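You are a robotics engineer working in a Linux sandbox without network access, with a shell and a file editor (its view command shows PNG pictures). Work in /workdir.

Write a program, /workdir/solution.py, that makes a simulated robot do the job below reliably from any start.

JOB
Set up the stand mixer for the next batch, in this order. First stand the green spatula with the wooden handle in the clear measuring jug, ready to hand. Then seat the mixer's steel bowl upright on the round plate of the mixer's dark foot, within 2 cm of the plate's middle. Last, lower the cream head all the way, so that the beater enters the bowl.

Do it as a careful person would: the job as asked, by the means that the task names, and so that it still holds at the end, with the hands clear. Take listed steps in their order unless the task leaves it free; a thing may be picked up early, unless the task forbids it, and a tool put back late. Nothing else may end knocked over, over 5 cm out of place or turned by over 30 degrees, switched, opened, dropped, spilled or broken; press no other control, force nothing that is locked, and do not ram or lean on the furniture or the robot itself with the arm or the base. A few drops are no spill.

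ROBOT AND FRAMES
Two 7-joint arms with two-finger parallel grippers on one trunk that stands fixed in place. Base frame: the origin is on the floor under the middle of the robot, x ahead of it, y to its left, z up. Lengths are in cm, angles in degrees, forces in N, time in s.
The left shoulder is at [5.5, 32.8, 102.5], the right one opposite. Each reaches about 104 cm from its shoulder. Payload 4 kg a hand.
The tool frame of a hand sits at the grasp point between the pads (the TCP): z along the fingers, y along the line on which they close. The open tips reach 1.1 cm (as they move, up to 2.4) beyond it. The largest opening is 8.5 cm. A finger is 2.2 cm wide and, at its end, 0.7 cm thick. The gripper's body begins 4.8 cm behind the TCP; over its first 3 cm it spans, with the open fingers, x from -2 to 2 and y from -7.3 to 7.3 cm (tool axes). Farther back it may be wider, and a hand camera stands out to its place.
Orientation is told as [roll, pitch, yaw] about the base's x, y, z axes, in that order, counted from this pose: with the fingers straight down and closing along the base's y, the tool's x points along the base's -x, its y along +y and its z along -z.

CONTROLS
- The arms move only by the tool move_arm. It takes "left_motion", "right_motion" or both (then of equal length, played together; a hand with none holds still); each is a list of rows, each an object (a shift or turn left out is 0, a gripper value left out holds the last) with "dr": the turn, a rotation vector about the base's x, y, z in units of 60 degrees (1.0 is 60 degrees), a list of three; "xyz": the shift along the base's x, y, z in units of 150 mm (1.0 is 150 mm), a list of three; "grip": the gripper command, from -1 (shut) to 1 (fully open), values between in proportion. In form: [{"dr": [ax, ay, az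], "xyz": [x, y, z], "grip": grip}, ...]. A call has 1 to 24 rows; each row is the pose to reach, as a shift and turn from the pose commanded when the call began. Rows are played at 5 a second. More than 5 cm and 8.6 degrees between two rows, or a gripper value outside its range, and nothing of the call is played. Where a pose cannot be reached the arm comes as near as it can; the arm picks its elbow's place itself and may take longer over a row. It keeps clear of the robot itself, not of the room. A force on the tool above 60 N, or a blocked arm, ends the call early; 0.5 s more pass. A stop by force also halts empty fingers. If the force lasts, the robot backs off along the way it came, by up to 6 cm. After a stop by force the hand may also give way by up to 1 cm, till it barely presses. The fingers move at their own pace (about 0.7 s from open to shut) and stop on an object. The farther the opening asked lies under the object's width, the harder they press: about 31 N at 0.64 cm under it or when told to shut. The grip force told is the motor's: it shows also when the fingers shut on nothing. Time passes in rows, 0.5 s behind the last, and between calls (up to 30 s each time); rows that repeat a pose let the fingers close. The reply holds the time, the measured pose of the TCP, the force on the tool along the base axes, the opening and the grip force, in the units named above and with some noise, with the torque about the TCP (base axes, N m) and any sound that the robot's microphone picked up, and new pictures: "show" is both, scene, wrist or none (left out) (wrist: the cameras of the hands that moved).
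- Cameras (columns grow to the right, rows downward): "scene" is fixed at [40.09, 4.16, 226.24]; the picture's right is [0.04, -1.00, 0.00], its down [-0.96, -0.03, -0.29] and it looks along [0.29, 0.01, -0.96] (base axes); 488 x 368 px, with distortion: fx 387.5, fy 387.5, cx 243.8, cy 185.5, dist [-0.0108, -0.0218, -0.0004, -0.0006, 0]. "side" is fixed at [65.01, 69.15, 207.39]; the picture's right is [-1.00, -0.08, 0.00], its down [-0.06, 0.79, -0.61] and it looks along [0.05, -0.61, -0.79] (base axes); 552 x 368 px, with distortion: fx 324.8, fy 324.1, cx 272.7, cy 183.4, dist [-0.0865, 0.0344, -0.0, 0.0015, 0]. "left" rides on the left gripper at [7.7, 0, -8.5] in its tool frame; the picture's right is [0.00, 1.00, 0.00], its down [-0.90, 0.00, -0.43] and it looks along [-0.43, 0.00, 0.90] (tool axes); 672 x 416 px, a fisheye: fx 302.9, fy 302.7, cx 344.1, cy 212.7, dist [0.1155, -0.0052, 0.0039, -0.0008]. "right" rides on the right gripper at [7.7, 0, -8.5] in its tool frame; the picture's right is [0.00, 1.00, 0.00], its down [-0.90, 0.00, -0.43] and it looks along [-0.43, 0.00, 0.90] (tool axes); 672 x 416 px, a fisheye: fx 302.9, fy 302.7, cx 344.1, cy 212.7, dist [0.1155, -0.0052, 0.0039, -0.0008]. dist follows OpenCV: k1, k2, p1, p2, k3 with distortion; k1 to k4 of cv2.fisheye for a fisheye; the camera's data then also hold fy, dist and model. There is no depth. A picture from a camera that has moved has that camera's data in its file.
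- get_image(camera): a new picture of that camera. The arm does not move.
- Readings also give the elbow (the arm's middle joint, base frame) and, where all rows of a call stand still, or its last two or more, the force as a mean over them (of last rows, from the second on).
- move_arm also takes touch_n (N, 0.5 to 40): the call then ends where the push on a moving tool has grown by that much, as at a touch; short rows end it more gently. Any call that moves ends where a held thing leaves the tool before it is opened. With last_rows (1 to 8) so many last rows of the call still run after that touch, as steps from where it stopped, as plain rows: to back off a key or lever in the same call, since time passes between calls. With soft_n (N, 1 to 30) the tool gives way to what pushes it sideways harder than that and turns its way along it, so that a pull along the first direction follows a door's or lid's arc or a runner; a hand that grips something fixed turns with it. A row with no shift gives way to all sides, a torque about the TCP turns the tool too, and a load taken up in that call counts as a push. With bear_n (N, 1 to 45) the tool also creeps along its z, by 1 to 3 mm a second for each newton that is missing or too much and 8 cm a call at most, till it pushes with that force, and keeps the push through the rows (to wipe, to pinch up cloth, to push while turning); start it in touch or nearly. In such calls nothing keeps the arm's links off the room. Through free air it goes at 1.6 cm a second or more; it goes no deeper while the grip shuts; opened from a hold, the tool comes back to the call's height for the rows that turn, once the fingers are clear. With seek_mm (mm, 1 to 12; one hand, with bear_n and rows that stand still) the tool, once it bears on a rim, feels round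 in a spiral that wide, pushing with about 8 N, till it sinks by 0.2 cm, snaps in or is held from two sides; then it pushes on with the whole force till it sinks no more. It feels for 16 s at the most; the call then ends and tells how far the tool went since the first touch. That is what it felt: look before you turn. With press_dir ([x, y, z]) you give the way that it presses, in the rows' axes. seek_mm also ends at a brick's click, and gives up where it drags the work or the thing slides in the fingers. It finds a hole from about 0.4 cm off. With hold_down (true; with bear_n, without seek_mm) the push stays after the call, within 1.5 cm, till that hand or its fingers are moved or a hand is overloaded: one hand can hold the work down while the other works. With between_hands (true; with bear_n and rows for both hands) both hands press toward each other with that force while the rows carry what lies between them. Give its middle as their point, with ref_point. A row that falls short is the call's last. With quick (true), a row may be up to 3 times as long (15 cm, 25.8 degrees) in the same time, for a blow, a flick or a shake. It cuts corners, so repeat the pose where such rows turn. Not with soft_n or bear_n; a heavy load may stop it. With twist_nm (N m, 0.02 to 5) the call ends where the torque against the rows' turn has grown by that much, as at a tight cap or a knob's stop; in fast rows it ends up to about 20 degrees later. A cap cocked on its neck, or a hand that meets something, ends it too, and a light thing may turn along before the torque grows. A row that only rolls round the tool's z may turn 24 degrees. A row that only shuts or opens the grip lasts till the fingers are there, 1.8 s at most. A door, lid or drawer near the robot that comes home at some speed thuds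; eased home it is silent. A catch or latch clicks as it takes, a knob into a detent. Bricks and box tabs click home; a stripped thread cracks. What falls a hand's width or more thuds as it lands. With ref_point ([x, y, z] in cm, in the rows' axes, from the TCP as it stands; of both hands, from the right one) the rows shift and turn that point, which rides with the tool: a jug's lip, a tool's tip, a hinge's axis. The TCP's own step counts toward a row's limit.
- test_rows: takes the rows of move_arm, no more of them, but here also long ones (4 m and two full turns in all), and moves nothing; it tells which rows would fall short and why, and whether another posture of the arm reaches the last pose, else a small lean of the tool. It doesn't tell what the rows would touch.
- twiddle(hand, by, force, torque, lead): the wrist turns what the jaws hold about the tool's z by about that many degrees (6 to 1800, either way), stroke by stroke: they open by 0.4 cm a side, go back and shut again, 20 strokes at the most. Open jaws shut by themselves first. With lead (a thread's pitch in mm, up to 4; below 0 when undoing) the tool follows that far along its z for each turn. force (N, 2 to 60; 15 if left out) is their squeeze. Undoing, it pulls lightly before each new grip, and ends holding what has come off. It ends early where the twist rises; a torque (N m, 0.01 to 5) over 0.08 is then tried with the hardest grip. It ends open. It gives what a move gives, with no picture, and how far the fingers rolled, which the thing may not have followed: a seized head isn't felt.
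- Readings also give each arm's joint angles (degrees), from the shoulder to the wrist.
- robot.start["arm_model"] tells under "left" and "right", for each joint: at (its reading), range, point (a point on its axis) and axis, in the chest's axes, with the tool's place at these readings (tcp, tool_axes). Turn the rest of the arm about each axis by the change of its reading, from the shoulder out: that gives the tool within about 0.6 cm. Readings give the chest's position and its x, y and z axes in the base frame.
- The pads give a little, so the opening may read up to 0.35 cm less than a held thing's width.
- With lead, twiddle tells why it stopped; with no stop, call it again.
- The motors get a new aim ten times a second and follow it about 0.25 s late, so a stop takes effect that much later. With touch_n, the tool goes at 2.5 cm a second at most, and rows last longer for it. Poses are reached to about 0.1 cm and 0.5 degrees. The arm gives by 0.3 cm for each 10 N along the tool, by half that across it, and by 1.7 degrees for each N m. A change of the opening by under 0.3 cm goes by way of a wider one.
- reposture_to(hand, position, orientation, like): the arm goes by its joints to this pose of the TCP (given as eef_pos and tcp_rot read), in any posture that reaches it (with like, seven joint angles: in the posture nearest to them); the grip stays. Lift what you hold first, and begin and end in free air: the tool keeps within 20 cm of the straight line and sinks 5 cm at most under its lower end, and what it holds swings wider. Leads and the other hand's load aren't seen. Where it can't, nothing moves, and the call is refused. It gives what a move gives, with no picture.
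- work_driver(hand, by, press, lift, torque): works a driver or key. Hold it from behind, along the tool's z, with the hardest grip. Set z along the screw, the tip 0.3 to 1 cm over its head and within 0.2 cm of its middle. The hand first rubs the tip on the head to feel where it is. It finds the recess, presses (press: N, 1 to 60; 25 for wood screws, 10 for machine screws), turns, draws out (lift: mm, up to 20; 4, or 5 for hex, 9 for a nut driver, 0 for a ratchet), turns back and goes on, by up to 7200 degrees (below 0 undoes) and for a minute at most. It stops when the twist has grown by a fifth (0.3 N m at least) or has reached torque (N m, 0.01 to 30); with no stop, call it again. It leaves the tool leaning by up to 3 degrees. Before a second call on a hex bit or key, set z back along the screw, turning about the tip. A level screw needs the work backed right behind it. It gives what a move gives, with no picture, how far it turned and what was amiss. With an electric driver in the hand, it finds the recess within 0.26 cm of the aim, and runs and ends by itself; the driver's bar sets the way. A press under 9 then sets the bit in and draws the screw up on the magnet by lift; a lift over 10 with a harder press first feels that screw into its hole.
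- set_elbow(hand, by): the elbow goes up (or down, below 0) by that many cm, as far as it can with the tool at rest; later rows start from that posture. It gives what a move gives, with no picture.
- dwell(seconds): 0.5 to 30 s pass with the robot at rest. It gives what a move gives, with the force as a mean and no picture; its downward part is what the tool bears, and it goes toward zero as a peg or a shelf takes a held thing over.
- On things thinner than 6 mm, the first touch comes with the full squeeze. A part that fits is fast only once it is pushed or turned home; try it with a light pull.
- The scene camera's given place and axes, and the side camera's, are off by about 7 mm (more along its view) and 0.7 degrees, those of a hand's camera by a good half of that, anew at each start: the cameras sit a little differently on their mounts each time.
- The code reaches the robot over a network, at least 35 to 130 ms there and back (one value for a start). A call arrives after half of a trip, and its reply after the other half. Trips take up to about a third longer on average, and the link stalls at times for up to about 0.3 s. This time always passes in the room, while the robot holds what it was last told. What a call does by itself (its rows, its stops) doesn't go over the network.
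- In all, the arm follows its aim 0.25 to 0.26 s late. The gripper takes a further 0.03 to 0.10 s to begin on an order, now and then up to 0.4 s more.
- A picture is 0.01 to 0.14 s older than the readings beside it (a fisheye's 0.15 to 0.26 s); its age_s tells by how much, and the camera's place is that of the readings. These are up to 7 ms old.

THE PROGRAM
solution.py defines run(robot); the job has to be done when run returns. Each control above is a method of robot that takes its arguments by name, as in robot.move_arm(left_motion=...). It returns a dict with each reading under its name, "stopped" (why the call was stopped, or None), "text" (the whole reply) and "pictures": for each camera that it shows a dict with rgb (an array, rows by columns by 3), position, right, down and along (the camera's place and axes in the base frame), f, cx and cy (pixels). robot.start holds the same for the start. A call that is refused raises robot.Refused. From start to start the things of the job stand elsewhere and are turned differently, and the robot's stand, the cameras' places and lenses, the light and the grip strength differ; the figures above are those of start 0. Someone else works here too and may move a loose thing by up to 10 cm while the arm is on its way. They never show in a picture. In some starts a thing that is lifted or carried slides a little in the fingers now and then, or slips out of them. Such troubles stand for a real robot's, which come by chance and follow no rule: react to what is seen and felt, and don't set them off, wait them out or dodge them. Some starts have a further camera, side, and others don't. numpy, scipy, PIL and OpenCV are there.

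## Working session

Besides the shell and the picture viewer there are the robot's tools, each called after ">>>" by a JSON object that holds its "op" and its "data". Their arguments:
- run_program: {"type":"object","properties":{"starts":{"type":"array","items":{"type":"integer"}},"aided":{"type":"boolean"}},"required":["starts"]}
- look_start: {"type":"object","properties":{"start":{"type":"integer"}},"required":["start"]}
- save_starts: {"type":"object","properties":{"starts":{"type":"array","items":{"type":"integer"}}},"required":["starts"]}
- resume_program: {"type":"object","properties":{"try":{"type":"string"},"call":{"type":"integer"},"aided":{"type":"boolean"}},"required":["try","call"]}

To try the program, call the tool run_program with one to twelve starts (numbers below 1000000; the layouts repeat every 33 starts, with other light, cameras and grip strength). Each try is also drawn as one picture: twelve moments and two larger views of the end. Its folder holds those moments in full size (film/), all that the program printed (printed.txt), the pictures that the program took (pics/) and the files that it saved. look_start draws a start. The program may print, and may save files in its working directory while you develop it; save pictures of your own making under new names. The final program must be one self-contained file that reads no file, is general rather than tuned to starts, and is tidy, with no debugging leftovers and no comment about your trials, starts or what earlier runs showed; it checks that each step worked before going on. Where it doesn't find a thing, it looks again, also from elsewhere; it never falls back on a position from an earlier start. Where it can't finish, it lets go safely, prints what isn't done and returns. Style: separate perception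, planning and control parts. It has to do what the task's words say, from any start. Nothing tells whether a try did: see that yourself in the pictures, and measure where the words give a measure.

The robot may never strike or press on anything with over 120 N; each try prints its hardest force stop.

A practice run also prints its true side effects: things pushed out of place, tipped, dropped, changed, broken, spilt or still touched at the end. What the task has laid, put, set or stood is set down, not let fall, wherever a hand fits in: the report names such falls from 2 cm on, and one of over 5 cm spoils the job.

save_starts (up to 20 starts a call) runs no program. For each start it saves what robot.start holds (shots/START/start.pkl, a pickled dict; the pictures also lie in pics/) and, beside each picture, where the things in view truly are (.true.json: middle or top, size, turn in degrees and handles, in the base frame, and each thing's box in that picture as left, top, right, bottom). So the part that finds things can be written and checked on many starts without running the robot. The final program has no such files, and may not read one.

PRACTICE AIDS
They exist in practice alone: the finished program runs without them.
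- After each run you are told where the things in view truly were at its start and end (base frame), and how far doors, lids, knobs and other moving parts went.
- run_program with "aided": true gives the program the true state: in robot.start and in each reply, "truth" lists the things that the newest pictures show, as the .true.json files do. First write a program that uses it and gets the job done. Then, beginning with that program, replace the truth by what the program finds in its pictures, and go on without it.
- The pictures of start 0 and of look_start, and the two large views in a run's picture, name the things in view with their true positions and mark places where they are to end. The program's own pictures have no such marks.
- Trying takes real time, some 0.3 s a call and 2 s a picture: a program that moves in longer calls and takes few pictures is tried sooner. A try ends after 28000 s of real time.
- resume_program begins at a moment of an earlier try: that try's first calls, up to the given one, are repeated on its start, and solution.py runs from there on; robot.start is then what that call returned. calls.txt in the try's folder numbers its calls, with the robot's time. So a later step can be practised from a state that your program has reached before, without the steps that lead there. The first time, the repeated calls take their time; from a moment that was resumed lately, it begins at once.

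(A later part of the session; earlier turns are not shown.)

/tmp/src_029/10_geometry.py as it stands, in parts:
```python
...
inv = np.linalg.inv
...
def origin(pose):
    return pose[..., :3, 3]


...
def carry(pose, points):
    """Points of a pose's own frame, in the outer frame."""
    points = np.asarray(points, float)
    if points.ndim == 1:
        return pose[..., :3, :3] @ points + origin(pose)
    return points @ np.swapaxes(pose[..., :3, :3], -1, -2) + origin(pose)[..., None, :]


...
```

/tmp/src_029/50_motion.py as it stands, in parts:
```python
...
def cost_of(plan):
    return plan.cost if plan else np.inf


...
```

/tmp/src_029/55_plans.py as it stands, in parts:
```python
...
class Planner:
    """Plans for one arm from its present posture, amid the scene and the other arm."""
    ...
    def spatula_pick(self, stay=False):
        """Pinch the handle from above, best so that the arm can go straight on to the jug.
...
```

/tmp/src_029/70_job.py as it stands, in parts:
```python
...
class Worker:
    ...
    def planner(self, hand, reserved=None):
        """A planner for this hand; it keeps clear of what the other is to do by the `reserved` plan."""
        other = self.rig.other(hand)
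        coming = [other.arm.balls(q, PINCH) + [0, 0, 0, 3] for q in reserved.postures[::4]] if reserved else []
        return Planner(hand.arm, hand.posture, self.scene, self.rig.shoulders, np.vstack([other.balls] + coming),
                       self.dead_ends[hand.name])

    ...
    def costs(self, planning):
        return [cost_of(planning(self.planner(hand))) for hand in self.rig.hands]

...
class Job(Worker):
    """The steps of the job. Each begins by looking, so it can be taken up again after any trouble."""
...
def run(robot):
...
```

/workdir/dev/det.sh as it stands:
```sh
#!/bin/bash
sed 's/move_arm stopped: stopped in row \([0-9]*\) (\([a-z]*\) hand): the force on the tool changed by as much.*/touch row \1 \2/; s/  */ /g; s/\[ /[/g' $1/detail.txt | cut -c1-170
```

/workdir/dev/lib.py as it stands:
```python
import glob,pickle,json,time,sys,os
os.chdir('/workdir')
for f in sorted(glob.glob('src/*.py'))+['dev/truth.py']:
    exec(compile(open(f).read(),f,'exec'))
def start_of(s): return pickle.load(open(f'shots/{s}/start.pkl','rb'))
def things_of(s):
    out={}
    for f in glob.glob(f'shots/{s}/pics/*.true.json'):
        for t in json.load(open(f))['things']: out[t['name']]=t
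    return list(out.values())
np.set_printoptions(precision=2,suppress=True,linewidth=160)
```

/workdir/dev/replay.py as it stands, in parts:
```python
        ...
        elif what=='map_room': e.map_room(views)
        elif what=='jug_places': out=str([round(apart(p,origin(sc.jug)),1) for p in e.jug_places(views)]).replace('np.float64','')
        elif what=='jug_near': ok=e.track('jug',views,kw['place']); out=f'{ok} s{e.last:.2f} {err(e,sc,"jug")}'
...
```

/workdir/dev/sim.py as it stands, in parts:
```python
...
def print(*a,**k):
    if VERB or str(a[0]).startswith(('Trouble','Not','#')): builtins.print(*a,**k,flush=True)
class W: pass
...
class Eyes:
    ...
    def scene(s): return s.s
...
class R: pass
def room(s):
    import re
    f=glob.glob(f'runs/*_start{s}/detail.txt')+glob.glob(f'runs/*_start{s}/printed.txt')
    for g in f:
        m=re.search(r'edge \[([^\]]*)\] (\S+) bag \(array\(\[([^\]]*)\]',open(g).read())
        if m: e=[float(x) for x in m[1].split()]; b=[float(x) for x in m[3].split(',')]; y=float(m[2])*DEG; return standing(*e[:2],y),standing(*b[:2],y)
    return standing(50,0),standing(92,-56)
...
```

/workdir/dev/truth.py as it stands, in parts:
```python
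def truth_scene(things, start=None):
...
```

```bash
cd /workdir; for r in 029_start85 029_start82 029_start80; do cp runs/$r/log.pkl data/$r.pkl; done; dev/det.sh runs/029_start80 | head -90
```

```text
== survey call 0 t=0 cpu=1
 find mixer v4+4 True s0.57 1.0s [77.38 4.93 90.01] yaw 0 tilt 0 err [-0.32 -0.07 0.01] 0.1deg
 find bowl v4+4 True s0.55 1.0s [86.25 33.61 89.99] yaw -2 tilt 0 err [-0.19 -0.16 -0.02] 1.8deg
 find bag v4+4 True s0.59 0.9s [94.24 -51.44 90.05] yaw -1 tilt 0 
 map_room bag v4+4 s0.59 1.1s [94.24 -51.44 90.05] yaw -1 tilt 0 
 jug_places v4+4 s0.00 3.9s [[61.31 -29.2 ] [85.34 52.05] [92.47 76.58] [106.02 22.95]] 
 spot_jug jug v8+4 True s0.31 0.4s [61.36 -28.96 89.99] yaw 3 tilt 0 err [-0.04 0.14 -0.01] 0.0deg
== stand_spatula call 24 t=42 cpu=10
 find spatula v12+4 True s0.58 6.5s [57.58 -0.91 90.76] yaw 95 tilt 0 err [-0.22 0.09 0.11] 0.4deg
 track jug v12+4 True s0.32 0.5s [61.25 -28.99 89.97] yaw 3 tilt 0 err [-0.15 0.11 -0.03] 0.0deg
 find bag v12+4 True s0.58 1.6s [93.92 -51.36 90.03] yaw -1 tilt 0 
 track spatula v16+3 True s0.58 3.3s [57.57 -1.05 90.75] yaw 95 tilt 0 err [-0.23 -0.05 0.1 ] 0.1deg
 track spatula v19+3 True s0.58 3.8s [57.6 -1.01 90.74] yaw 95 tilt 0 err [-0.2 -0.01 0.09] 0.1deg
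 [42] touch row 4 left
Trouble: the spatula had to be slid out of a tight spot.
== stand_spatula call 44 t=81 cpu=30
 find spatula v22+4 True s0.58 7.2s [59.4 2.74 90.66] yaw 92 tilt 0 shifted [-1.19 -2.25 -0.09] err [-0.1 -0.06 0.01] 0.2deg
 track jug v22+4 True s0.32 0.7s [61.29 -29.14 89.96] yaw 4 tilt 0 err [-0.11 -0.04 -0.04] 0.0deg
 find bag v22+4 True s0.60 1.6s [93.91 -51.57 90.06] yaw -1 tilt 0 
 track spatula v26+1 True s0.65 0.2s [59.44 2.69 90.67] yaw 92 tilt 0 err [-0.06 -0.11 0.02] 0.2deg
 track spatula v27+1 True s0.66 0.4s [59.38 2.68 90.67] yaw 92 tilt 0 err [-0.12 -0.12 0.02] 0.3deg
 track spatula v28+1 True s0.63 0.3s [59.42 2.7 90.67] yaw 92 tilt 0 err [-0.08 -0.1 0.02] 0.2deg
 in_hand spatula v29+1 s0.60 0.2s [59.54 2.83 96.27] yaw 92 tilt 1 err [-0.06 -0.17 0.07] 0.4deg
 track jug v30+4 True s0.19 0.5s [61.49 -29.12 89.95] yaw 4 tilt 0 err [0.09 -0.02 -0.05] 0.0deg
 in_hand spatula v34+4 s0.41 3.0s [60.62 -28.58 121.96] yaw -58 tilt 89 err [-0.18 0.12 0.36] 0.0deg
 stays jug v34+4 True s0.15 0.5s [61.62 -29.14 89.95] yaw 4 tilt 0 err [0.22 -0.04 -0.05] 0.0deg
 in_hand spatula v38+4 s0.40 2.7s [61.01 -28.78 121.56] yaw -80 tilt 90 err [-0.19 0.02 0.06] 0.0deg
 stays jug v38+4 True s0.16 0.9s [61.68 -29.12 89.95] yaw 4 tilt 0 err [0.28 -0.02 -0.05] 0.0deg
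 [84] touch row 7 right
 stays jug v42+3 True s0.10 0.3s [61.68 -29.12 89.95] yaw 4 tilt 0 err [0.28 -0.02 -0.05] 0.0deg
 find spatula v45+4 True s0.53 6.7s [65. -31.49 102.96] yaw 147 tilt 70 shifted [2.07 -1.46 -0.81] err [-0.1 0.01 0.06] 0.0deg
 track jug v45+4 True s0.25 0.7s [61.36 -29.27 89.94] yaw 4 tilt 0 err [0.06 -0.17 -0.06] 0.0deg
 find bag v45+4 True s0.59 2.1s [94.09 -51.47 90.11] yaw -1 tilt 0 
== seat_bowl call 99 t=171 cpu=68
 find mixer v49+4 True s0.57 1.8s [77.58 5.13 89.95] yaw -0 tilt 0 err [-0.12 0.13 -0.05] 0.1deg
 find bowl v49+4 True s0.56 2.0s [86.24 33.79 89.94] yaw -2 tilt 0 err [-0.18 0.02 -0.06] 1.6deg
 track bowl v53+4 True s0.58 1.0s [86.32 33.86 89.95] yaw -1 tilt 0 err [-0.1 0.11 -0.06] 1.2deg
 see_bowl_handle bowl v53+4 s0.00 0.3s [86.32 33.86 89.96] yaw -0 tilt 0 err [-0.11 0.15 -0.05] 0.1deg
 track bowl v57+1 True s0.59 0.3s [86.29 33.82 89.96] yaw -0 tilt 0 err [-0.15 0.1 -0.04] 0.3deg
 track bowl v58+1 True s0.60 0.5s [86.27 33.71 89.96] yaw -0 tilt 0 err [-0.17 -0.01 -0.04] 0.2deg
 track bowl v59+1 True s0.52 0.3s [86.37 33.67 89.96] yaw -0 tilt 0 err [-0.09 -0.05 -0.03] 0.0deg
 in_hand bowl v60+4 s0.52 1.2s [85.57 33.59 92.19] yaw 2 tilt 1 err [-0.11 -0.01 -0.19] 3.9deg
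 track mixer v60+4 True s0.52 1.8s [77.6 5.08 89.97] yaw -0 tilt 0 err [-0.1 0.08 -0.03] 0.1deg
 in_hand bowl v64+4 s0.57 0.8s [79.56 26.2 97.43] yaw -27 tilt 1 err [-0.14 -0.1 -0.07] 3.3deg
 track mixer v64+4 True s0.54 1.6s [77.66 5.12 89.97] yaw -0 tilt 0 err [-0.04 0.12 -0.03] 0.1deg
 in_hand bowl v68+4 s0.56 1.1s [74.26 18.48 97.56] yaw -50 tilt 2 err [-0.15 0. -0.05] 3.0deg
 track mixer v68+4 True s0.55 1.6s [77.62 5.1 89.96] yaw -0 tilt 0 err [-0.08 0.1 -0.04] 0.1deg
 in_hand bowl v72+4 s0.48 0.8s [75.2 9.89 97.45] yaw -59 tilt 2 err [-0.07 0.1 -0.05] 2.0deg
 track mixer v72+4 True s0.50 1.1s [77.71 5.15 89.96] yaw -0 tilt 0 err [0.01 0.15 -0.04] 0.0deg
 in_hand bowl v76+4 s0.53 0.7s [76.99 5.77 95.63] yaw -59 tilt 1 err [-0.08 0.05 0.03] 1.8deg
 track mixer v76+4 True s0.54 1.0s [77.75 5.18 89.96] yaw -0 tilt 0 err [0.05 0.18 -0.04] 0.1deg
 [146] touch row 2 left
 track bowl v80+1 True s0.53 0.1s [77.5 6.02 94.09] yaw -59 tilt 1 err [-0.2 0.12 0.02] 2.1deg
 find mixer v81+4 True s0.54 2.3s [77.69 5.18 89.96] yaw -0 tilt 0 err [-0.01 0.18 -0.04] 0.1deg
 find bowl v81+4 True s0.52 1.6s [77.47 6.04 94.08] yaw -60 tilt 0 err [-0.19 0.09 -0.01] 2.8deg
== lower_head call 156 t=251 cpu=97
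 find mixer v85+4 True s0.55 2.5s [77.64 5.18 89.95] yaw -0 tilt 0 err [-0.06 0.18 -0.05] 0.1deg
 see_head v85+4 s0.00 0.9s 50.0 
 track mixer v89+4 True s0.49 1.3s [77.64 5.2 89.93] yaw -0 tilt 0 err [-0.06 0.2 -0.07] 0.1deg
 track bowl v89+4 True s0.48 1.1s [77.56 5.99 94.05] yaw -60 tilt 0 err [-0.11 0.04 -0.04] 3.0deg
 track mixer v93+4 True s0.49 2.9s [77.67 5.16 89.93] yaw -0 tilt 0 err [-0.03 0.16 -0.07] 0.1deg
 track bowl v93+4 True s0.50 0.6s [77.52 5.99 94.06] yaw -60 tilt 0 err [-0.14 0.03 -0.03] 3.2deg
 [178] touch row 11 left
 see_head v97+4 s0.00 1.3s 0.0 
 see_head v101+4 s0.00 1.2s 0.0 
Done: the spatula stands in the jug, the bowl is on the plate and the head is down.
== end call 191 t=309 cpu=113 pictures 105
```

View /workdir/runs/029_start80/film.png

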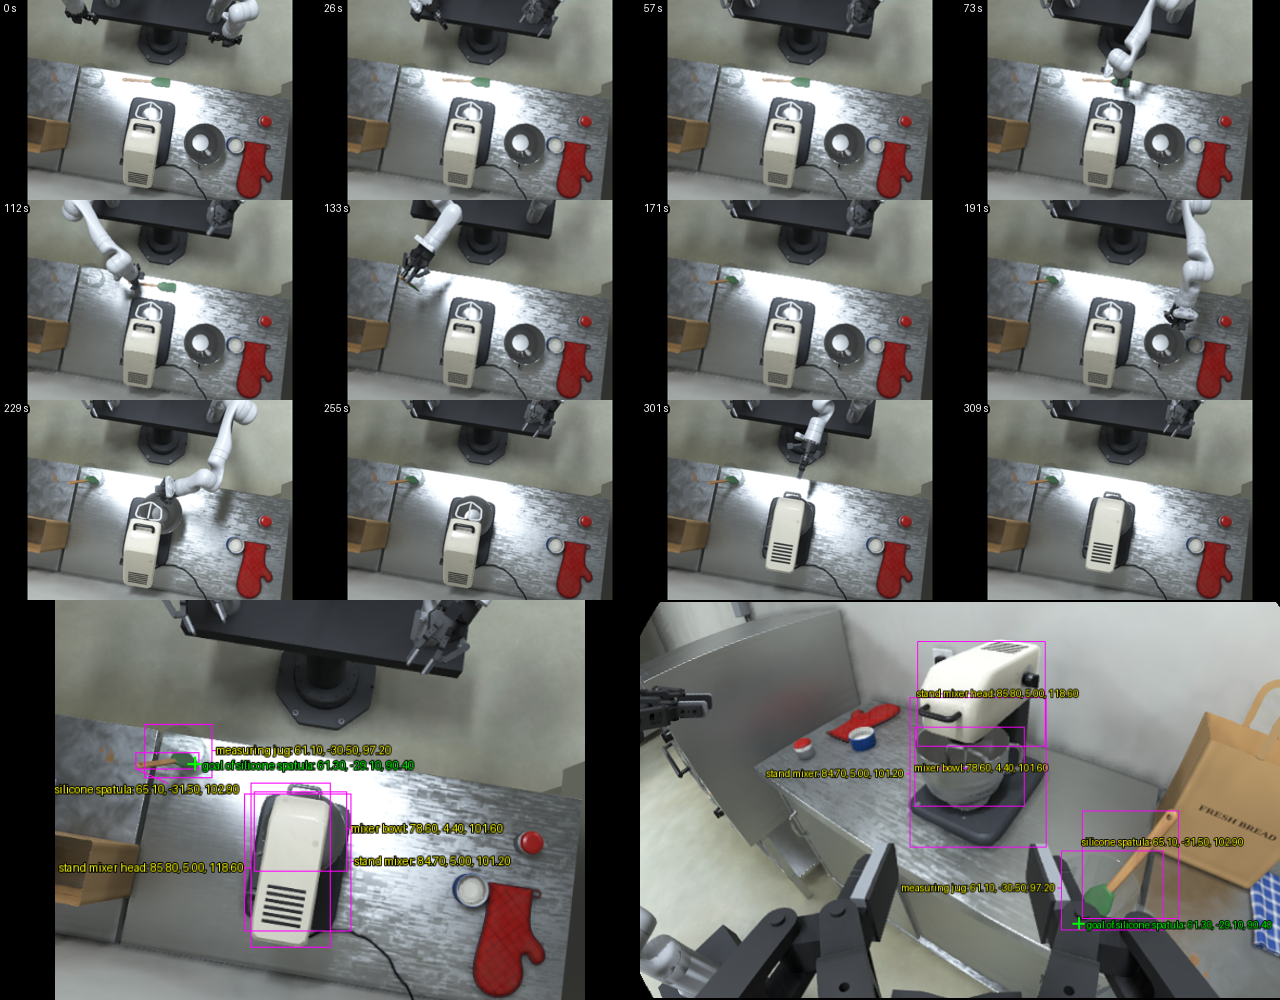

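```bash
cd /workdir; cat > dev/w10.py <<'E'
__name__='x'
exec(open('/workdir/dev/sim.py').read())
def ts(self):
    ps=[self.planner(h).spatula_pick() for h in self.rig.hands]; cs=self.costs(Planner.spatula_outlook)
    print('#',np.round([cost_of(p) for p in ps],1),np.round(cs,1),[p and ('then above' in p.poses) for p in ps],'inland %.1f'%carry(inv(self.scene.edge),origin(self.scene.spatula))[0]); raise SystemExit
Job.take_spatula=ts
for s in map(int,sys.argv[1:]):
    robot=R(); robot.start=start_of(s); W.sc=truth_scene(things_of(s)); W.sc.edge,W.sc.bag=room(s)
    W.rng=np.random.default_rng(s); W.hold=None; W.steps=W.hops=0; W.sag=None; W.slip=W.mover=None; W.hang=0
    print('# seed',s,origin(W.sc.spatula).round(),origin(W.sc.jug).round(),end=' ')
    try: run(robot)
    except SystemExit: pass
E
export OMP_NUM_THREADS=1; (timeout 400 python3 dev/w10.py $(seq 0 2 22) > /tmp/a.txt 2>&1 &  timeout 400 python3 dev/w10.py $(seq 1 2 22) > /tmp/b.txt 2>&1; wait); cat /tmp/a.txt /tmp/b.txt | cut -c1-260 | sed 's/np.float64//g'; dev/det.sh runs/027_start80 | sed -n 8,30p
```

```text
# seed 0 [ 60. -18.  91.] [ 80. -26.  90.] # [26.3 13.6] [36.3 13.6] [False, True] inland 5.4
# seed 2 [ 55. -15.  91.] [ 86. -24.  90.] # [29.3 12.4] [39.3 12.4] [False, True] inland 1.1
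# seed 4 [ 51. -36.  91.] [ 72. -32.  90.] # [24.3  9.8] [34.3  9.8] [False, True] inland 7.7
# seed 6 [ 63. -26.  91.] [100. -27.  90.] # [37.  15.7] [47.  15.7] [False, True] inland 9.1
# seed 8 [ 54. -31.  91.] [ 94. -28.  90.] # [14.9 13.4] [24.9 13.4] [False, True] inland 5.5
# seed 10 [ 15. -59.  91.] [ 41. -88.  90.] # [25.4 11.6] [35.4 11.6] [False, True] inland 4.3
# seed 12 [59. -8. 91.] [ 72. -34.  90.] # [13.9 13.7] [13.9 13.7] [False, True] inland 4.5
# seed 14 [58. -1. 91.] [ 61. -29.  90.] # [25.  24.2] [35.  24.2] [False, False] inland 3.7
# seed 16 [ 53. -16.  91.] [ 72. -38.  90.] # [25.8 10.9] [35.8 10.9] [False, True] inland 4.4
# seed 18 [ 57. -10.  91.] [ 94. -26.  90.] # [25.5 14.6] [35.5 14.6] [False, True] inland 3.6
# seed 20 [ 56. -41.  91.] [ 88. -31.  90.] # [25.9 10.3] [35.9 10.3] [False, True] inland 7.1
# seed 22 [ 49. -20.  91.] [ 70. -34.  90.] # [14.1  9.8] [14.1  9.8] [False, True] inland 5.1
# seed 1 [ 52. -16.  91.] [ 81. -22.  90.] # [25.6 10.9] [35.6 10.9] [False, True] inland 3.8
# seed 3 [ 49. -14.  91.] [ 77. -31.  90.] # [14.3 11.5] [14.3 11.5] [False, True] inland -0.0
# seed 5 [ 58. -17.  91.] [ 99. -26.  90.] # [25.9 14.2] [35.9 14.2] [False, False] inland 4.0
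# seed 7 [49. -4. 91.] [ 58. -28.  90.] # [14.  15.1] [14.  15.1] [True, True] inland 5.4
# seed 9 [ 63. -24.  91.] [ 92. -36.  90.] # [18.8 11.2] [28.8 11.2] [False, True] inland 8.2
# seed 11 [ 58. -17.  91.] [ 88. -32.  90.] # [25.9 11.6] [35.9 11.6] [False, True] inland 4.9
# seed 13 [57.  3. 91.] [ 79. -24.  90.] # [14.  19.3] [14.  19.3] [False, False] inland 3.7
# seed 15 [ 58. -34.  91.] [ 90. -35.  90.] # [34.  10.8] [44.  10.8] [False, True] inland 8.9
# seed 17 [ 63. -33.  91.] [ 86. -30.  90.] # [22.9  9.9] [32.9  9.9] [False, True] inland 8.9
# seed 19 [ 69. -33.  91.] [ 83. -31.  90.] # [38.8 11.4] [48.8 11.4] [False, True] inland 14.2
# seed 21 [ 61. -15.  91.] [ 91. -22.  90.] # [18.8 14.4] [28.8 14.4] [False, True] inland 7.6
== stand_spatula call 24 t=40 cpu=7
 find spatula v12+4 True s0.58 3.6s [57.55 -0.88 90.77] yaw 95 tilt 0 err [-0.25 0.12 0.12] 0.3deg
 track jug v12+4 True s0.31 0.4s [61.19 -28.95 90. ] yaw 3 tilt 0 err [-0.21 0.15 0. ] 0.0deg
 track spatula v16+1 True s0.65 0.1s [57.67 -1.16 90.78] yaw 95 tilt 0 err [-0.13 -0.16 0.13] 0.0deg
 track spatula v17+1 True s0.65 0.1s [57.7 -1.17 90.78] yaw 95 tilt 0 err [-0.1 -0.17 0.13] 0.1deg
 track spatula v18+1 True s0.64 0.0s [57.7 -1.11 90.79] yaw 95 tilt 0 err [-0.1 -0.11 0.14] 0.1deg
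 in_hand spatula v19+1 s0.62 0.2s [57.68 -1.16 96.04] yaw 94 tilt 2 err [-0.02 -0.16 0.24] 0.5deg
 [45] touch row 3 right
Trouble: the spatula can't be stood in the jug with this grip.
== stand_spatula call 47 t=78 cpu=14
 find spatula v20+4 True s0.58 3.6s [60.57 7.78 90.67] yaw 74 tilt 0 err [-0.03 -0.12 0.02] 0.3deg
 track jug v20+4 True s0.30 0.4s [61.42 -29.33 89.98] yaw 4 tilt 0 err [0.02 -0.23 -0.02] 0.0deg
 track spatula v24+1 True s0.67 0.2s [60.44 7.67 90.69] yaw 74 tilt 0 err [-0.16 -0.23 0.04] 0.2deg
 track spatula v25+1 True s0.66 0.2s [60.44 7.67 90.68] yaw 74 tilt 0 err [-0.16 -0.23 0.03] 0.1deg
 track spatula v26+1 True s0.63 0.2s [60.47 7.66 90.68] yaw 74 tilt 0 err [-0.13 -0.24 0.03] 0.1deg
Trouble: the spatula isn't in the fingers.
== stand_spatula call 73 t=122 cpu=23
 find spatula v28+4 True s0.57 3.6s [60.01 6.94 90.7 ] yaw 75 tilt 0 shifted [-0.47 -0.6 0.7 ] err [-0.09 -0.16 0.05] 0.2deg
 track jug v28+4 True s0.29 0.4s [61.4 -29.36 89.95] yaw 3 tilt 0 err [0. -0.26 -0.05] 0.0deg
 track spatula v32+1 True s0.67 0.2s [59.91 6.84 90.7 ] yaw 75 tilt 0 err [-0.19 -0.26 0.05] 0.3deg
 track spatula v33+1 True s0.66 0.3s [59.99 6.85 90.7 ] yaw 75 tilt 0 err [-0.11 -0.25 0.05] 0.2deg
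 track spatula v34+1 True s0.64 0.2s [59.97 6.88 90.71] yaw 75 tilt 0 err [-0.13 -0.22 0.06] 0.2deg
 [96] move_arm stopped: stopped in row 2 (right hand): the held thing left the tool; the commanded pose is now the measured one
```

>>> {"op": "run_program", "data": {"starts": [99,100,101,102,103,104,105,106,107,108,109,110], "aided": true}}

```text
start 99: the program ran to its end; ended at 282 s after 180 calls; force stops 0; side effects: none; picture: runs/030_start99/film.png
truly, at the start (base frame, cm): silicone spatula middle [59.8, -18.5, 90.6], turned 102.0 degrees; jug top [79.9, -25.9, 90.4], turned 155.0 degrees; mixer bowl middle [83.3, 34.3, 97.5], turned 0.0 degrees; stand mixer middle [84.7, 5.0, 101.2], turned -90.0 degrees; stand mixer head middle [94.3, 5.0, 126.2], turned to 50.0 degrees (shut 0.0, open 50.0)
truly, at the end (base frame, cm): silicone spatula middle [83.7, -28.8, 102.6], turned 138.0 degrees; jug top [79.9, -25.9, 90.4], turned 155.0 degrees; mixer bowl middle [78.5, 4.5, 101.6], turned -41.0 degrees; stand mixer middle [84.7, 5.0, 101.2], turned -90.0 degrees; stand mixer head middle [85.8, 5.0, 118.6], turned to -0.0 degrees (shut 0.0, open 50.0)
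truly, parts that move: stand mixer head turns from 0 (shut) to 50 (open) degrees: 50 at the start, -0 to 50 on the way, -0 at the end; stand mixer beater turns from 0 (shut) to 180 (open) degrees: 0 at the start, 0 to 0 on the way, 0 at the end; stand mixer speed dial turns from 0 (shut) to 120 (open) degrees: 0 at the start, 0 to 0 on the way, 0 at the end; right dry goods cupboard sliding door slides from 0 (shut) to 440 (open) mm: 0 at the start, 0 to 0 on the way, 0 at the end; dial turns from 0 (shut) to 355 (open) degrees: 0 at the start, 0 to 0 on the way, 0 at the end
Done: the spatula stands in the jug, the bowl is on the plate and the head is down.
== end call 180 t=282 cpu=83 pictures 95

start 100: the program ran to its end; ended at 289 s after 183 calls; force stops 0; side effects: none; picture: runs/030_start100/film.png
truly, at the start (base frame, cm): silicone spatula middle [52.0, -15.5, 90.6], turned 92.0 degrees; jug top [80.7, -21.7, 90.4], turned 3.0 degrees; mixer bowl middle [66.5, 27.0, 97.5], turned 0.0 degrees; stand mixer middle [79.7, 0.0, 101.2], turned -90.0 degrees; stand mixer head middle [89.3, 0.0, 126.2], turned to 50.0 degrees (shut 0.0, open 50.0); dial middle [64.7, 61.0, 94.8], turned to 0.0 degrees (shut 0.0, open 355.0); kitchen timer middle [64.7, 61.0, 91.7], turned -90.0 degrees
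truly, at the end (base frame, cm): silicone spatula middle [76.7, -19.7, 102.7], turned -23.0 degrees; jug top [80.7, -21.7, 90.4], turned 3.0 degrees; mixer bowl middle [73.4, -0.6, 101.6], turned -46.0 degrees; stand mixer middle [79.7, 0.0, 101.2], turned -90.0 degrees; stand mixer head middle [80.8, 0.0, 118.6], turned to -0.0 degrees (shut 0.0, open 50.0)
truly, parts that move: stand mixer head turns from 0 (shut) to 50 (open) degrees: 50 at the start, -0 to 50 on the way, -0 at the end; dial turns from 0 (shut) to 355 (open) degrees: 0 at the start, 0 to 0 on the way, 0 at the end; stand mixer beater turns from 0 (shut) to 180 (open) degrees: 0 at the start, 0 to 0 on the way, 0 at the end; stand mixer speed dial turns from 0 (shut) to 120 (open) degrees: 0 at the start, 0 to 0 on the way, 0 at the end; right dry goods cupboard sliding door slides from 0 (shut) to 440 (open) mm: 0 at the start, 0 to 0 on the way, 0 at the end
Done: the spatula stands in the jug, the bowl is on the plate and the head is down.
== end call 183 t=289 cpu=88 pictures 99

start 101: the program ran to its end; ended at 366 s after 222 calls; force stops 0; side effects: none; picture: runs/030_start101/film.png
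truly, at the start (base frame, cm): silicone spatula middle [54.9, -15.2, 90.6], turned 49.0 degrees; jug top [85.7, -24.2, 90.4], turned -20.0 degrees; mixer bowl middle [63.3, 27.9, 97.5], turned 0.0 degrees; stand mixer middle [84.7, 0.0, 101.2], turned -90.0 degrees; stand mixer head middle [94.3, 0.0, 126.2], turned to 50.0 degrees (shut 0.0, open 50.0)
truly, at the end (base frame, cm): silicone spatula middle [89.5, -26.1, 102.7], turned 155.0 degrees; jug top [85.5, -24.2, 90.4], turned -19.0 degrees; mixer bowl middle [78.1, -0.7, 101.6], turned -61.0 degrees; stand mixer middle [84.7, 0.0, 101.2], turned -90.0 degrees; stand mixer head middle [85.8, 0.0, 118.6], turned to -0.0 degrees (shut 0.0, open 50.0)
truly, parts that move: stand mixer head turns from 0 (shut) to 50 (open) degrees: 50 at the start, -0 to 50 on the way, -0 at the end; dial turns from 0 (shut) to 355 (open) degrees: 0 at the start, 0 to 0 on the way, 0 at the end; stand mixer beater turns from 0 (shut) to 180 (open) degrees: 0 at the start, 0 to 0 on the way, 0 at the end; stand mixer speed dial turns from 0 (shut) to 120 (open) degrees: 0 at the start, 0 to 0 on the way, 0 at the end; right dry goods cupboard sliding door slides from 0 (shut) to 440 (open) mm: 0 at the start, 0 to 0 on the way, 0 at the end
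Trouble: the bowl doesn't show where it is expected.
Done: the spatula stands in the jug, the bowl is on the plate and the head is down.
== end call 222 t=366 cpu=94 pictures 105

start 102: the program ran to its end; ended at 329 s after 214 calls; force stops 0; side effects: none; picture: runs/030_start102/film.png
truly, at the start (base frame, cm): silicone spatula middle [48.7, -13.8, 90.6], turned -65.0 degrees; jug top [76.8, -30.8, 90.4], turned 149.0 degrees; mixer bowl middle [81.3, 30.7, 97.5], turned 0.0 degrees; stand mixer middle [82.2, 2.9, 101.2], turned -85.0 degrees; stand mixer head middle [91.8, 3.8, 126.2], turned to 49.9 degrees (shut 0.0, open 50.0); measuring jug middle [75.6, -30.0, 97.2], turned 149.0 degrees; dial middle [64.7, 61.0, 94.8], turned to 0.0 degrees (shut 0.0, open 355.0); kitchen timer middle [64.7, 61.0, 91.7], turned -90.0 degrees
truly, at the end (base frame, cm): silicone spatula middle [79.8, -27.6, 102.8], turned -127.0 degrees; jug top [76.8, -30.8, 90.4], turned 148.0 degrees; mixer bowl middle [75.8, 1.6, 101.6], turned -52.0 degrees; stand mixer middle [82.2, 2.9, 101.2], turned -85.0 degrees; stand mixer head middle [83.3, 3.0, 118.6], turned to -0.0 degrees (shut 0.0, open 50.0)
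truly, parts that move: stand mixer head turns from 0 (shut) to 50 (open) degrees: 49.9 at the start, -0 to 50 on the way, -0 at the end; dial turns from 0 (shut) to 355 (open) degrees: 0 at the start, 0 to 0 on the way, 0 at the end; stand mixer beater turns from 0 (shut) to 180 (open) degrees: 0 at the start, 0 to 0 on the way, 0 at the end; stand mixer speed dial turns from 0 (shut) to 120 (open) degrees: 0 at the start, 0 to 0 on the way, 0 at the end; right dry goods cupboard sliding door slides from 0 (shut) to 440 (open) mm: 0 at the start, 0 to 0 on the way, 0 at the end
Trouble: the bowl can't be brought to the plate with this grip.
Done: the spatula stands in the jug, the bowl is on the plate and the head is down.
== end call 214 t=328 cpu=93 pictures 110

start 103: the program ran to its end; ended at 318 s after 195 calls; force stops 0; side effects: none; picture: runs/030_start103/film.png
truly, at the start (base frame, cm): silicone spatula middle [51.0, -35.6, 90.6], turned -55.0 degrees; jug top [72.3, -32.4, 90.4], turned -94.0 degrees; mixer bowl middle [72.9, 24.7, 97.5], turned 0.0 degrees; stand mixer middle [79.3, -1.2, 101.2], turned -90.0 degrees; stand mixer head middle [88.9, -1.1, 126.2], turned to 49.9 degrees (shut 0.0, open 50.0); measuring jug middle [72.2, -33.9, 97.2], turned -94.0 degrees; dial middle [59.7, 61.0, 94.8], turned to 0.0 degrees (shut 0.0, open 355.0); kitchen timer middle [59.7, 61.0, 91.7], turned -90.0 degrees
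truly, at the end (base frame, cm): silicone spatula middle [75.7, -29.7, 102.8], turned -139.0 degrees; jug top [72.2, -32.5, 90.4], turned -94.0 degrees; mixer bowl middle [72.9, -1.9, 101.6], turned -59.0 degrees; stand mixer middle [79.3, -1.2, 101.2], turned -90.0 degrees; stand mixer head middle [80.4, -1.2, 118.6], turned to -0.0 degrees (shut 0.0, open 50.0)
truly, parts that move: stand mixer head turns from 0 (shut) to 50 (open) degrees: 49.9 at the start, -0 to 50 on the way, -0 at the end; dial turns from 0 (shut) to 355 (open) degrees: 0 at the start, 0 to 0 on the way, 0 at the end; stand mixer beater turns from 0 (shut) to 180 (open) degrees: 0 at the start, 0 to 0 on the way, 0 at the end; right dry goods cupboard sliding door slides from 0 (shut) to 440 (open) mm: 0 at the start, 0 to 0 on the way, 0 at the end; stand mixer speed dial turns from 0 (shut) to 120 (open) degrees: 0 at the start, 0 to 0 on the way, 0 at the end
Trouble: the bowl doesn't show where it is expected.
Done: the spatula stands in the jug, the bowl is on the plate and the head is down.
== end call 195 t=318 cpu=96 pictures 104

start 104: the program ran to its end; ended at 288 s after 181 calls; force stops 0; side effects: none; picture: runs/030_start104/film.png
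truly, at the start (base frame, cm): silicone spatula middle [57.5, -16.7, 90.6], turned 89.0 degrees; jug top [99.4, -26.4, 90.4], turned -140.0 degrees; mixer bowl middle [78.9, 26.9, 97.5], turned 0.0 degrees; stand mixer middle [84.7, 0.0, 101.2], turned -90.0 degrees; stand mixer head middle [94.3, 0.0, 126.2], turned to 50.0 degrees (shut 0.0, open 50.0)
truly, at the end (base frame, cm): silicone spatula middle [95.3, -27.7, 102.6], turned 17.0 degrees; jug top [99.4, -26.4, 90.4], turned -140.0 degrees; mixer bowl middle [78.5, -0.4, 101.6], turned -45.0 degrees; stand mixer middle [84.7, 0.0, 101.2], turned -90.0 degrees; stand mixer head middle [85.8, 0.0, 118.6], turned to -0.0 degrees (shut 0.0, open 50.0)
truly, parts that move: stand mixer head turns from 0 (shut) to 50 (open) degrees: 50 at the start, -0 to 50 on the way, -0 at the end; dial turns from 0 (shut) to 355 (open) degrees: 0 at the start, 0 to 0 on the way, 0 at the end; stand mixer beater turns from 0 (shut) to 180 (open) degrees: 0 at the start, 0 to 0 on the way, 0 at the end; stand mixer speed dial turns from 0 (shut) to 120 (open) degrees: 0 at the start, 0 to 0 on the way, 0 at the end; right dry goods cupboard sliding door slides from 0 (shut) to 440 (open) mm: 0 at the start, 0 to 0 on the way, 0 at the end
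Done: the spatula stands in the jug, the bowl is on the plate and the head is down.
== end call 181 t=288 cpu=78 pictures 95

start 105: the program ran to its end; ended at 305 s after 198 calls; force stops 0; side effects: none; picture: runs/030_start105/film.png
truly, at the start (base frame, cm): silicone spatula middle [63.2, -26.3, 90.6], turned -178.0 degrees; jug top [99.5, -27.3, 90.4], turned 150.0 degrees; mixer bowl middle [76.2, 24.8, 97.5], turned 0.0 degrees; stand mixer middle [84.7, 0.0, 101.2], turned -90.0 degrees; stand mixer head middle [94.3, 0.0, 126.2], turned to 50.0 degrees (shut 0.0, open 50.0)
truly, at the end (base frame, cm): silicone spatula middle [103.8, -26.6, 102.7], turned -170.0 degrees; jug top [99.4, -27.4, 90.4], turned 150.0 degrees; mixer bowl middle [78.0, -0.7, 101.6], turned -68.0 degrees; stand mixer middle [84.7, 0.0, 101.2], turned -90.0 degrees; stand mixer head middle [85.8, 0.0, 118.6], turned to -0.0 degrees (shut 0.0, open 50.0)
truly, parts that move: stand mixer head turns from 0 (shut) to 50 (open) degrees: 50 at the start, -0 to 50 on the way, -0 at the end; top deck oven temperature dial turns from 0 (shut) to 270 (open) degrees: 0 at the start, 0 to 0 on the way, 0 at the end; dial turns from 0 (shut) to 355 (open) degrees: 0 at the start, 0 to 0 on the way, 0 at the end; stand mixer beater turns from 0 (shut) to 180 (open) degrees: 0 at the start, 0 to 0 on the way, 0 at the end; stand mixer speed dial turns from 0 (shut) to 120 (open) degrees: 0 at the start, 0 to 0 on the way, 0 at the end; right dry goods cupboard sliding door slides from 0 (shut) to 440 (open) mm: 0 at the start, 0 to 0 on the way, 0 at the end
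Trouble: the blade isn't seen and felt to be on the jug's floor.
Done: the spatula stands in the jug, the bowl is on the plate and the head is down.
== end call 198 t=304 cpu=77 pictures 106

start 106: the program ran to its end; ended at 311 s after 204 calls; force stops 0; side effects: none; picture: runs/030_start106/film.png
truly, at the start (base frame, cm): silicone spatula middle [49.3, -3.7, 90.6], turned 77.0 degrees; jug top [57.5, -27.7, 90.4], turned -166.0 degrees; mixer bowl middle [74.4, 34.0, 97.5], turned 0.0 degrees; stand mixer middle [74.2, 1.3, 101.2], turned 1.0 degrees; stand mixer head middle [73.9, 10.9, 126.2], turned to 49.9 degrees (shut 0.0, open 50.0); measuring jug middle [56.1, -28.0, 97.2], turned -166.0 degrees
truly, at the end (base frame, cm): silicone spatula middle [57.5, -32.1, 102.9], turned 99.0 degrees; jug top [57.3, -27.6, 90.4], turned -166.0 degrees; mixer bowl middle [75.3, -5.3, 101.6], turned 22.0 degrees; stand mixer middle [74.2, 1.3, 101.2], turned 2.0 degrees; stand mixer head middle [74.1, 2.4, 118.6], turned to -0.0 degrees (shut 0.0, open 50.0); measuring jug middle [55.9, -27.9, 97.2], turned -166.0 degrees
truly, parts that move: stand mixer head turns from 0 (shut) to 50 (open) degrees: 49.9 at the start, -0 to 49.9 on the way, -0 at the end; dial turns from 0 (shut) to 355 (open) degrees: 0 at the start, 0 to 0 on the way, 0 at the end; stand mixer speed dial turns from 0 (shut) to 120 (open) degrees: 0 at the start, 0 to 0 on the way, 0 at the end; stand mixer beater turns from 0 (shut) to 180 (open) degrees: 0 at the start, 0 to 0 on the way, 0 at the end; right dry goods cupboard sliding door slides from 0 (shut) to 440 (open) mm: 0 at the start, 0 to 0 on the way, 0 at the end
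Done: the spatula stands in the jug, the bowl is on the plate and the head is down.
== end call 204 t=310 cpu=91 pictures 111

start 107: the program ran to its end; ended at 292 s after 187 calls; force stops 0; side effects: none; picture: runs/030_start107/film.png
truly, at the start (base frame, cm): silicone spatula middle [54.0, -30.7, 90.6], turned -84.0 degrees; jug top [94.5, -28.2, 90.4], turned -36.0 degrees; mixer bowl middle [61.8, 37.0, 97.5], turned 0.0 degrees; stand mixer middle [79.7, 5.0, 101.2], turned -90.0 degrees; stand mixer head middle [89.3, 5.0, 126.2], turned to 50.0 degrees (shut 0.0, open 50.0)
truly, at the end (base frame, cm): silicone spatula middle [98.5, -29.7, 102.8], turned 164.0 degrees; jug top [94.3, -28.2, 90.4], turned -36.0 degrees; mixer bowl middle [72.9, 4.4, 101.6], turned -59.0 degrees; stand mixer middle [79.7, 5.0, 101.2], turned -90.0 degrees; stand mixer head middle [80.8, 5.0, 118.6], turned to -0.0 degrees (shut 0.0, open 50.0)
truly, parts that move: stand mixer head turns from 0 (shut) to 50 (open) degrees: 50 at the start, -0 to 50 on the way, -0 at the end; dial turns from 0 (shut) to 355 (open) degrees: 0 at the start, 0 to 0 on the way, 0 at the end; top deck oven temperature dial turns from 0 (shut) to 270 (open) degrees: 0 at the start, 0 to 0 on the way, 0 at the end; stand mixer beater turns from 0 (shut) to 180 (open) degrees: 0 at the start, 0 to 0 on the way, 0 at the end; stand mixer speed dial turns from 0 (shut) to 120 (open) degrees: 0 at the start, 0 to 0 on the way, 0 at the end; right dry goods cupboard sliding door slides from 0 (shut) to 440 (open) mm: 0 at the start, 0 to 0 on the way, 0 at the end
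Done: the spatula stands in the jug, the bowl is on the plate and the head is down.
== end call 187 t=292 cpu=79 pictures 95

start 108: the program ran to its end; ended at 318 s after 200 calls; force stops 0; side effects: none; picture: runs/030_start108/film.png
truly, at the start (base frame, cm): silicone spatula middle [62.8, -23.5, 90.6], turned -91.0 degrees; jug top [92.4, -36.0, 90.4], turned -3.0 degrees; mixer bowl middle [63.0, 30.7, 97.5], turned 0.0 degrees; stand mixer middle [84.7, 0.0, 101.2], turned -90.0 degrees; stand mixer head middle [94.3, 0.0, 126.2], turned to 50.0 degrees (shut 0.0, open 50.0)
truly, at the end (base frame, cm): silicone spatula middle [87.9, -34.8, 102.6], turned -15.0 degrees; jug top [92.4, -36.0, 90.4], turned -3.0 degrees; mixer bowl middle [78.7, -1.0, 101.6], turned -54.0 degrees; stand mixer middle [84.7, 0.0, 101.2], turned -90.0 degrees; stand mixer head middle [85.8, 0.0, 118.6], turned to -0.0 degrees (shut 0.0, open 50.0)
truly, parts that move: stand mixer head turns from 0 (shut) to 50 (open) degrees: 50 at the start, -0 to 50 on the way, -0 at the end; dial turns from 0 (shut) to 355 (open) degrees: 0 at the start, 0 to 0 on the way, 0 at the end; stand mixer beater turns from 0 (shut) to 180 (open) degrees: 0 at the start, 0 to 0 on the way, 0 at the end; stand mixer speed dial turns from 0 (shut) to 120 (open) degrees: 0 at the start, 0 to 0 on the way, 0 at the end; right dry goods cupboard sliding door slides from 0 (shut) to 440 (open) mm: 0 at the start, 0 to 0 on the way, 0 at the end
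Done: the spatula stands in the jug, the bowl is on the plate and the head is down.
== end call 200 t=318 cpu=83 pictures 99

start 109: the program ran to its end; ended at 277 s after 185 calls; force stops 0; side effects: none; picture: runs/030_start109/film.png
truly, at the start (base frame, cm): silicone spatula middle [15.2, -59.3, 90.6], turned -130.0 degrees; jug top [41.2, -88.2, 90.4], turned 36.0 degrees; mixer bowl middle [62.5, -22.9, 97.5], turned -45.0 degrees; stand mixer middle [66.4, -64.3, 101.2], turned -53.0 degrees; stand mixer head middle [74.0, -58.4, 126.2], turned to 49.9 degrees (shut 0.0, open 50.0); measuring jug middle [42.4, -87.3, 97.2], turned 36.0 degrees; paper bread bag middle [23.1, -103.7, 104.5]; stand mixer beater middle [60.5, -68.8, 122.4], turned to 0.0 degrees (shut 0.0, open 180.0)
truly, at the end (base frame, cm): silicone spatula middle [41.3, -92.6, 102.9], turned 92.0 degrees; jug top [41.1, -88.0, 90.4], turned 36.0 degrees; mixer bowl middle [61.6, -69.2, 101.6], turned -52.0 degrees; stand mixer middle [66.4, -64.3, 101.2], turned -52.0 degrees; stand mixer head middle [67.2, -63.6, 118.6], turned to -0.0 degrees (shut 0.0, open 50.0); stand mixer beater middle [60.8, -68.5, 103.1], turned to 0.0 degrees (shut 0.0, open 180.0); stand mixer speed dial middle [77.6, -64.9, 118.8], turned to 0.0 degrees (shut 0.0, open 120.0)
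truly, parts that move: stand mixer head turns from 0 (shut) to 50 (open) degrees: 49.9 at the start, -0 to 49.9 on the way, -0 at the end; stand mixer beater turns from 0 (shut) to 180 (open) degrees: 0 at the start, 0 to 0 on the way, 0 at the end; stand mixer speed dial turns from 0 (shut) to 120 (open) degrees: 0 at the start, 0 to 0 on the way, 0 at the end; right dry goods cupboard sliding door slides from 0 (shut) to 440 (open) mm: 0 at the start, 0 to 0 on the way, 0 at the end; dial turns from 0 (shut) to 355 (open) degrees: 0 at the start, 0 to 0 on the way, 0 at the end
Done: the spatula stands in the jug, the bowl is on the plate and the head is down.
== end call 185 t=276 cpu=91 pictures 107

start 110: the program ran to its end; ended at 294 s after 178 calls; force stops 0; side effects: none; picture: runs/030_start110/film.png
truly, at the start (base frame, cm): silicone spatula middle [58.5, -17.0, 90.6], turned 101.0 degrees; jug top [88.1, -32.2, 90.4], turned -108.0 degrees; mixer bowl middle [70.1, 29.1, 97.5], turned 0.0 degrees; stand mixer middle [84.7, 0.0, 101.2], turned -90.0 degrees; stand mixer head middle [94.3, 0.0, 126.2], turned to 50.0 degrees (shut 0.0, open 50.0)
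truly, at the end (base frame, cm): silicone spatula middle [91.8, -34.6, 102.8], turned 147.0 degrees; jug top [88.1, -32.1, 90.4], turned -108.0 degrees; mixer bowl middle [78.3, -0.7, 101.6], turned -59.0 degrees; stand mixer middle [84.7, 0.0, 101.2], turned -90.0 degrees; stand mixer head middle [85.8, 0.0, 118.6], turned to -0.0 degrees (shut 0.0, open 50.0)
truly, parts that move: stand mixer head turns from 0 (shut) to 50 (open) degrees: 50 at the start, -0 to 50 on the way, -0 at the end; stand mixer beater turns from 0 (shut) to 180 (open) degrees: 0 at the start, 0 to 0 on the way, 0 at the end; stand mixer speed dial turns from 0 (shut) to 120 (open) degrees: 0 at the start, 0 to 0 on the way, 0 at the end; right dry goods cupboard sliding door slides from 0 (shut) to 440 (open) mm: 0 at the start, 0 to 0 on the way, 0 at the end; dial turns from 0 (shut) to 355 (open) degrees: 0 at the start, 0 to 0 on the way, 0 at the end
Done: the spatula stands in the jug, the bowl is on the plate and the head is down.
== end call 178 t=294 cpu=87 pictures 95
```

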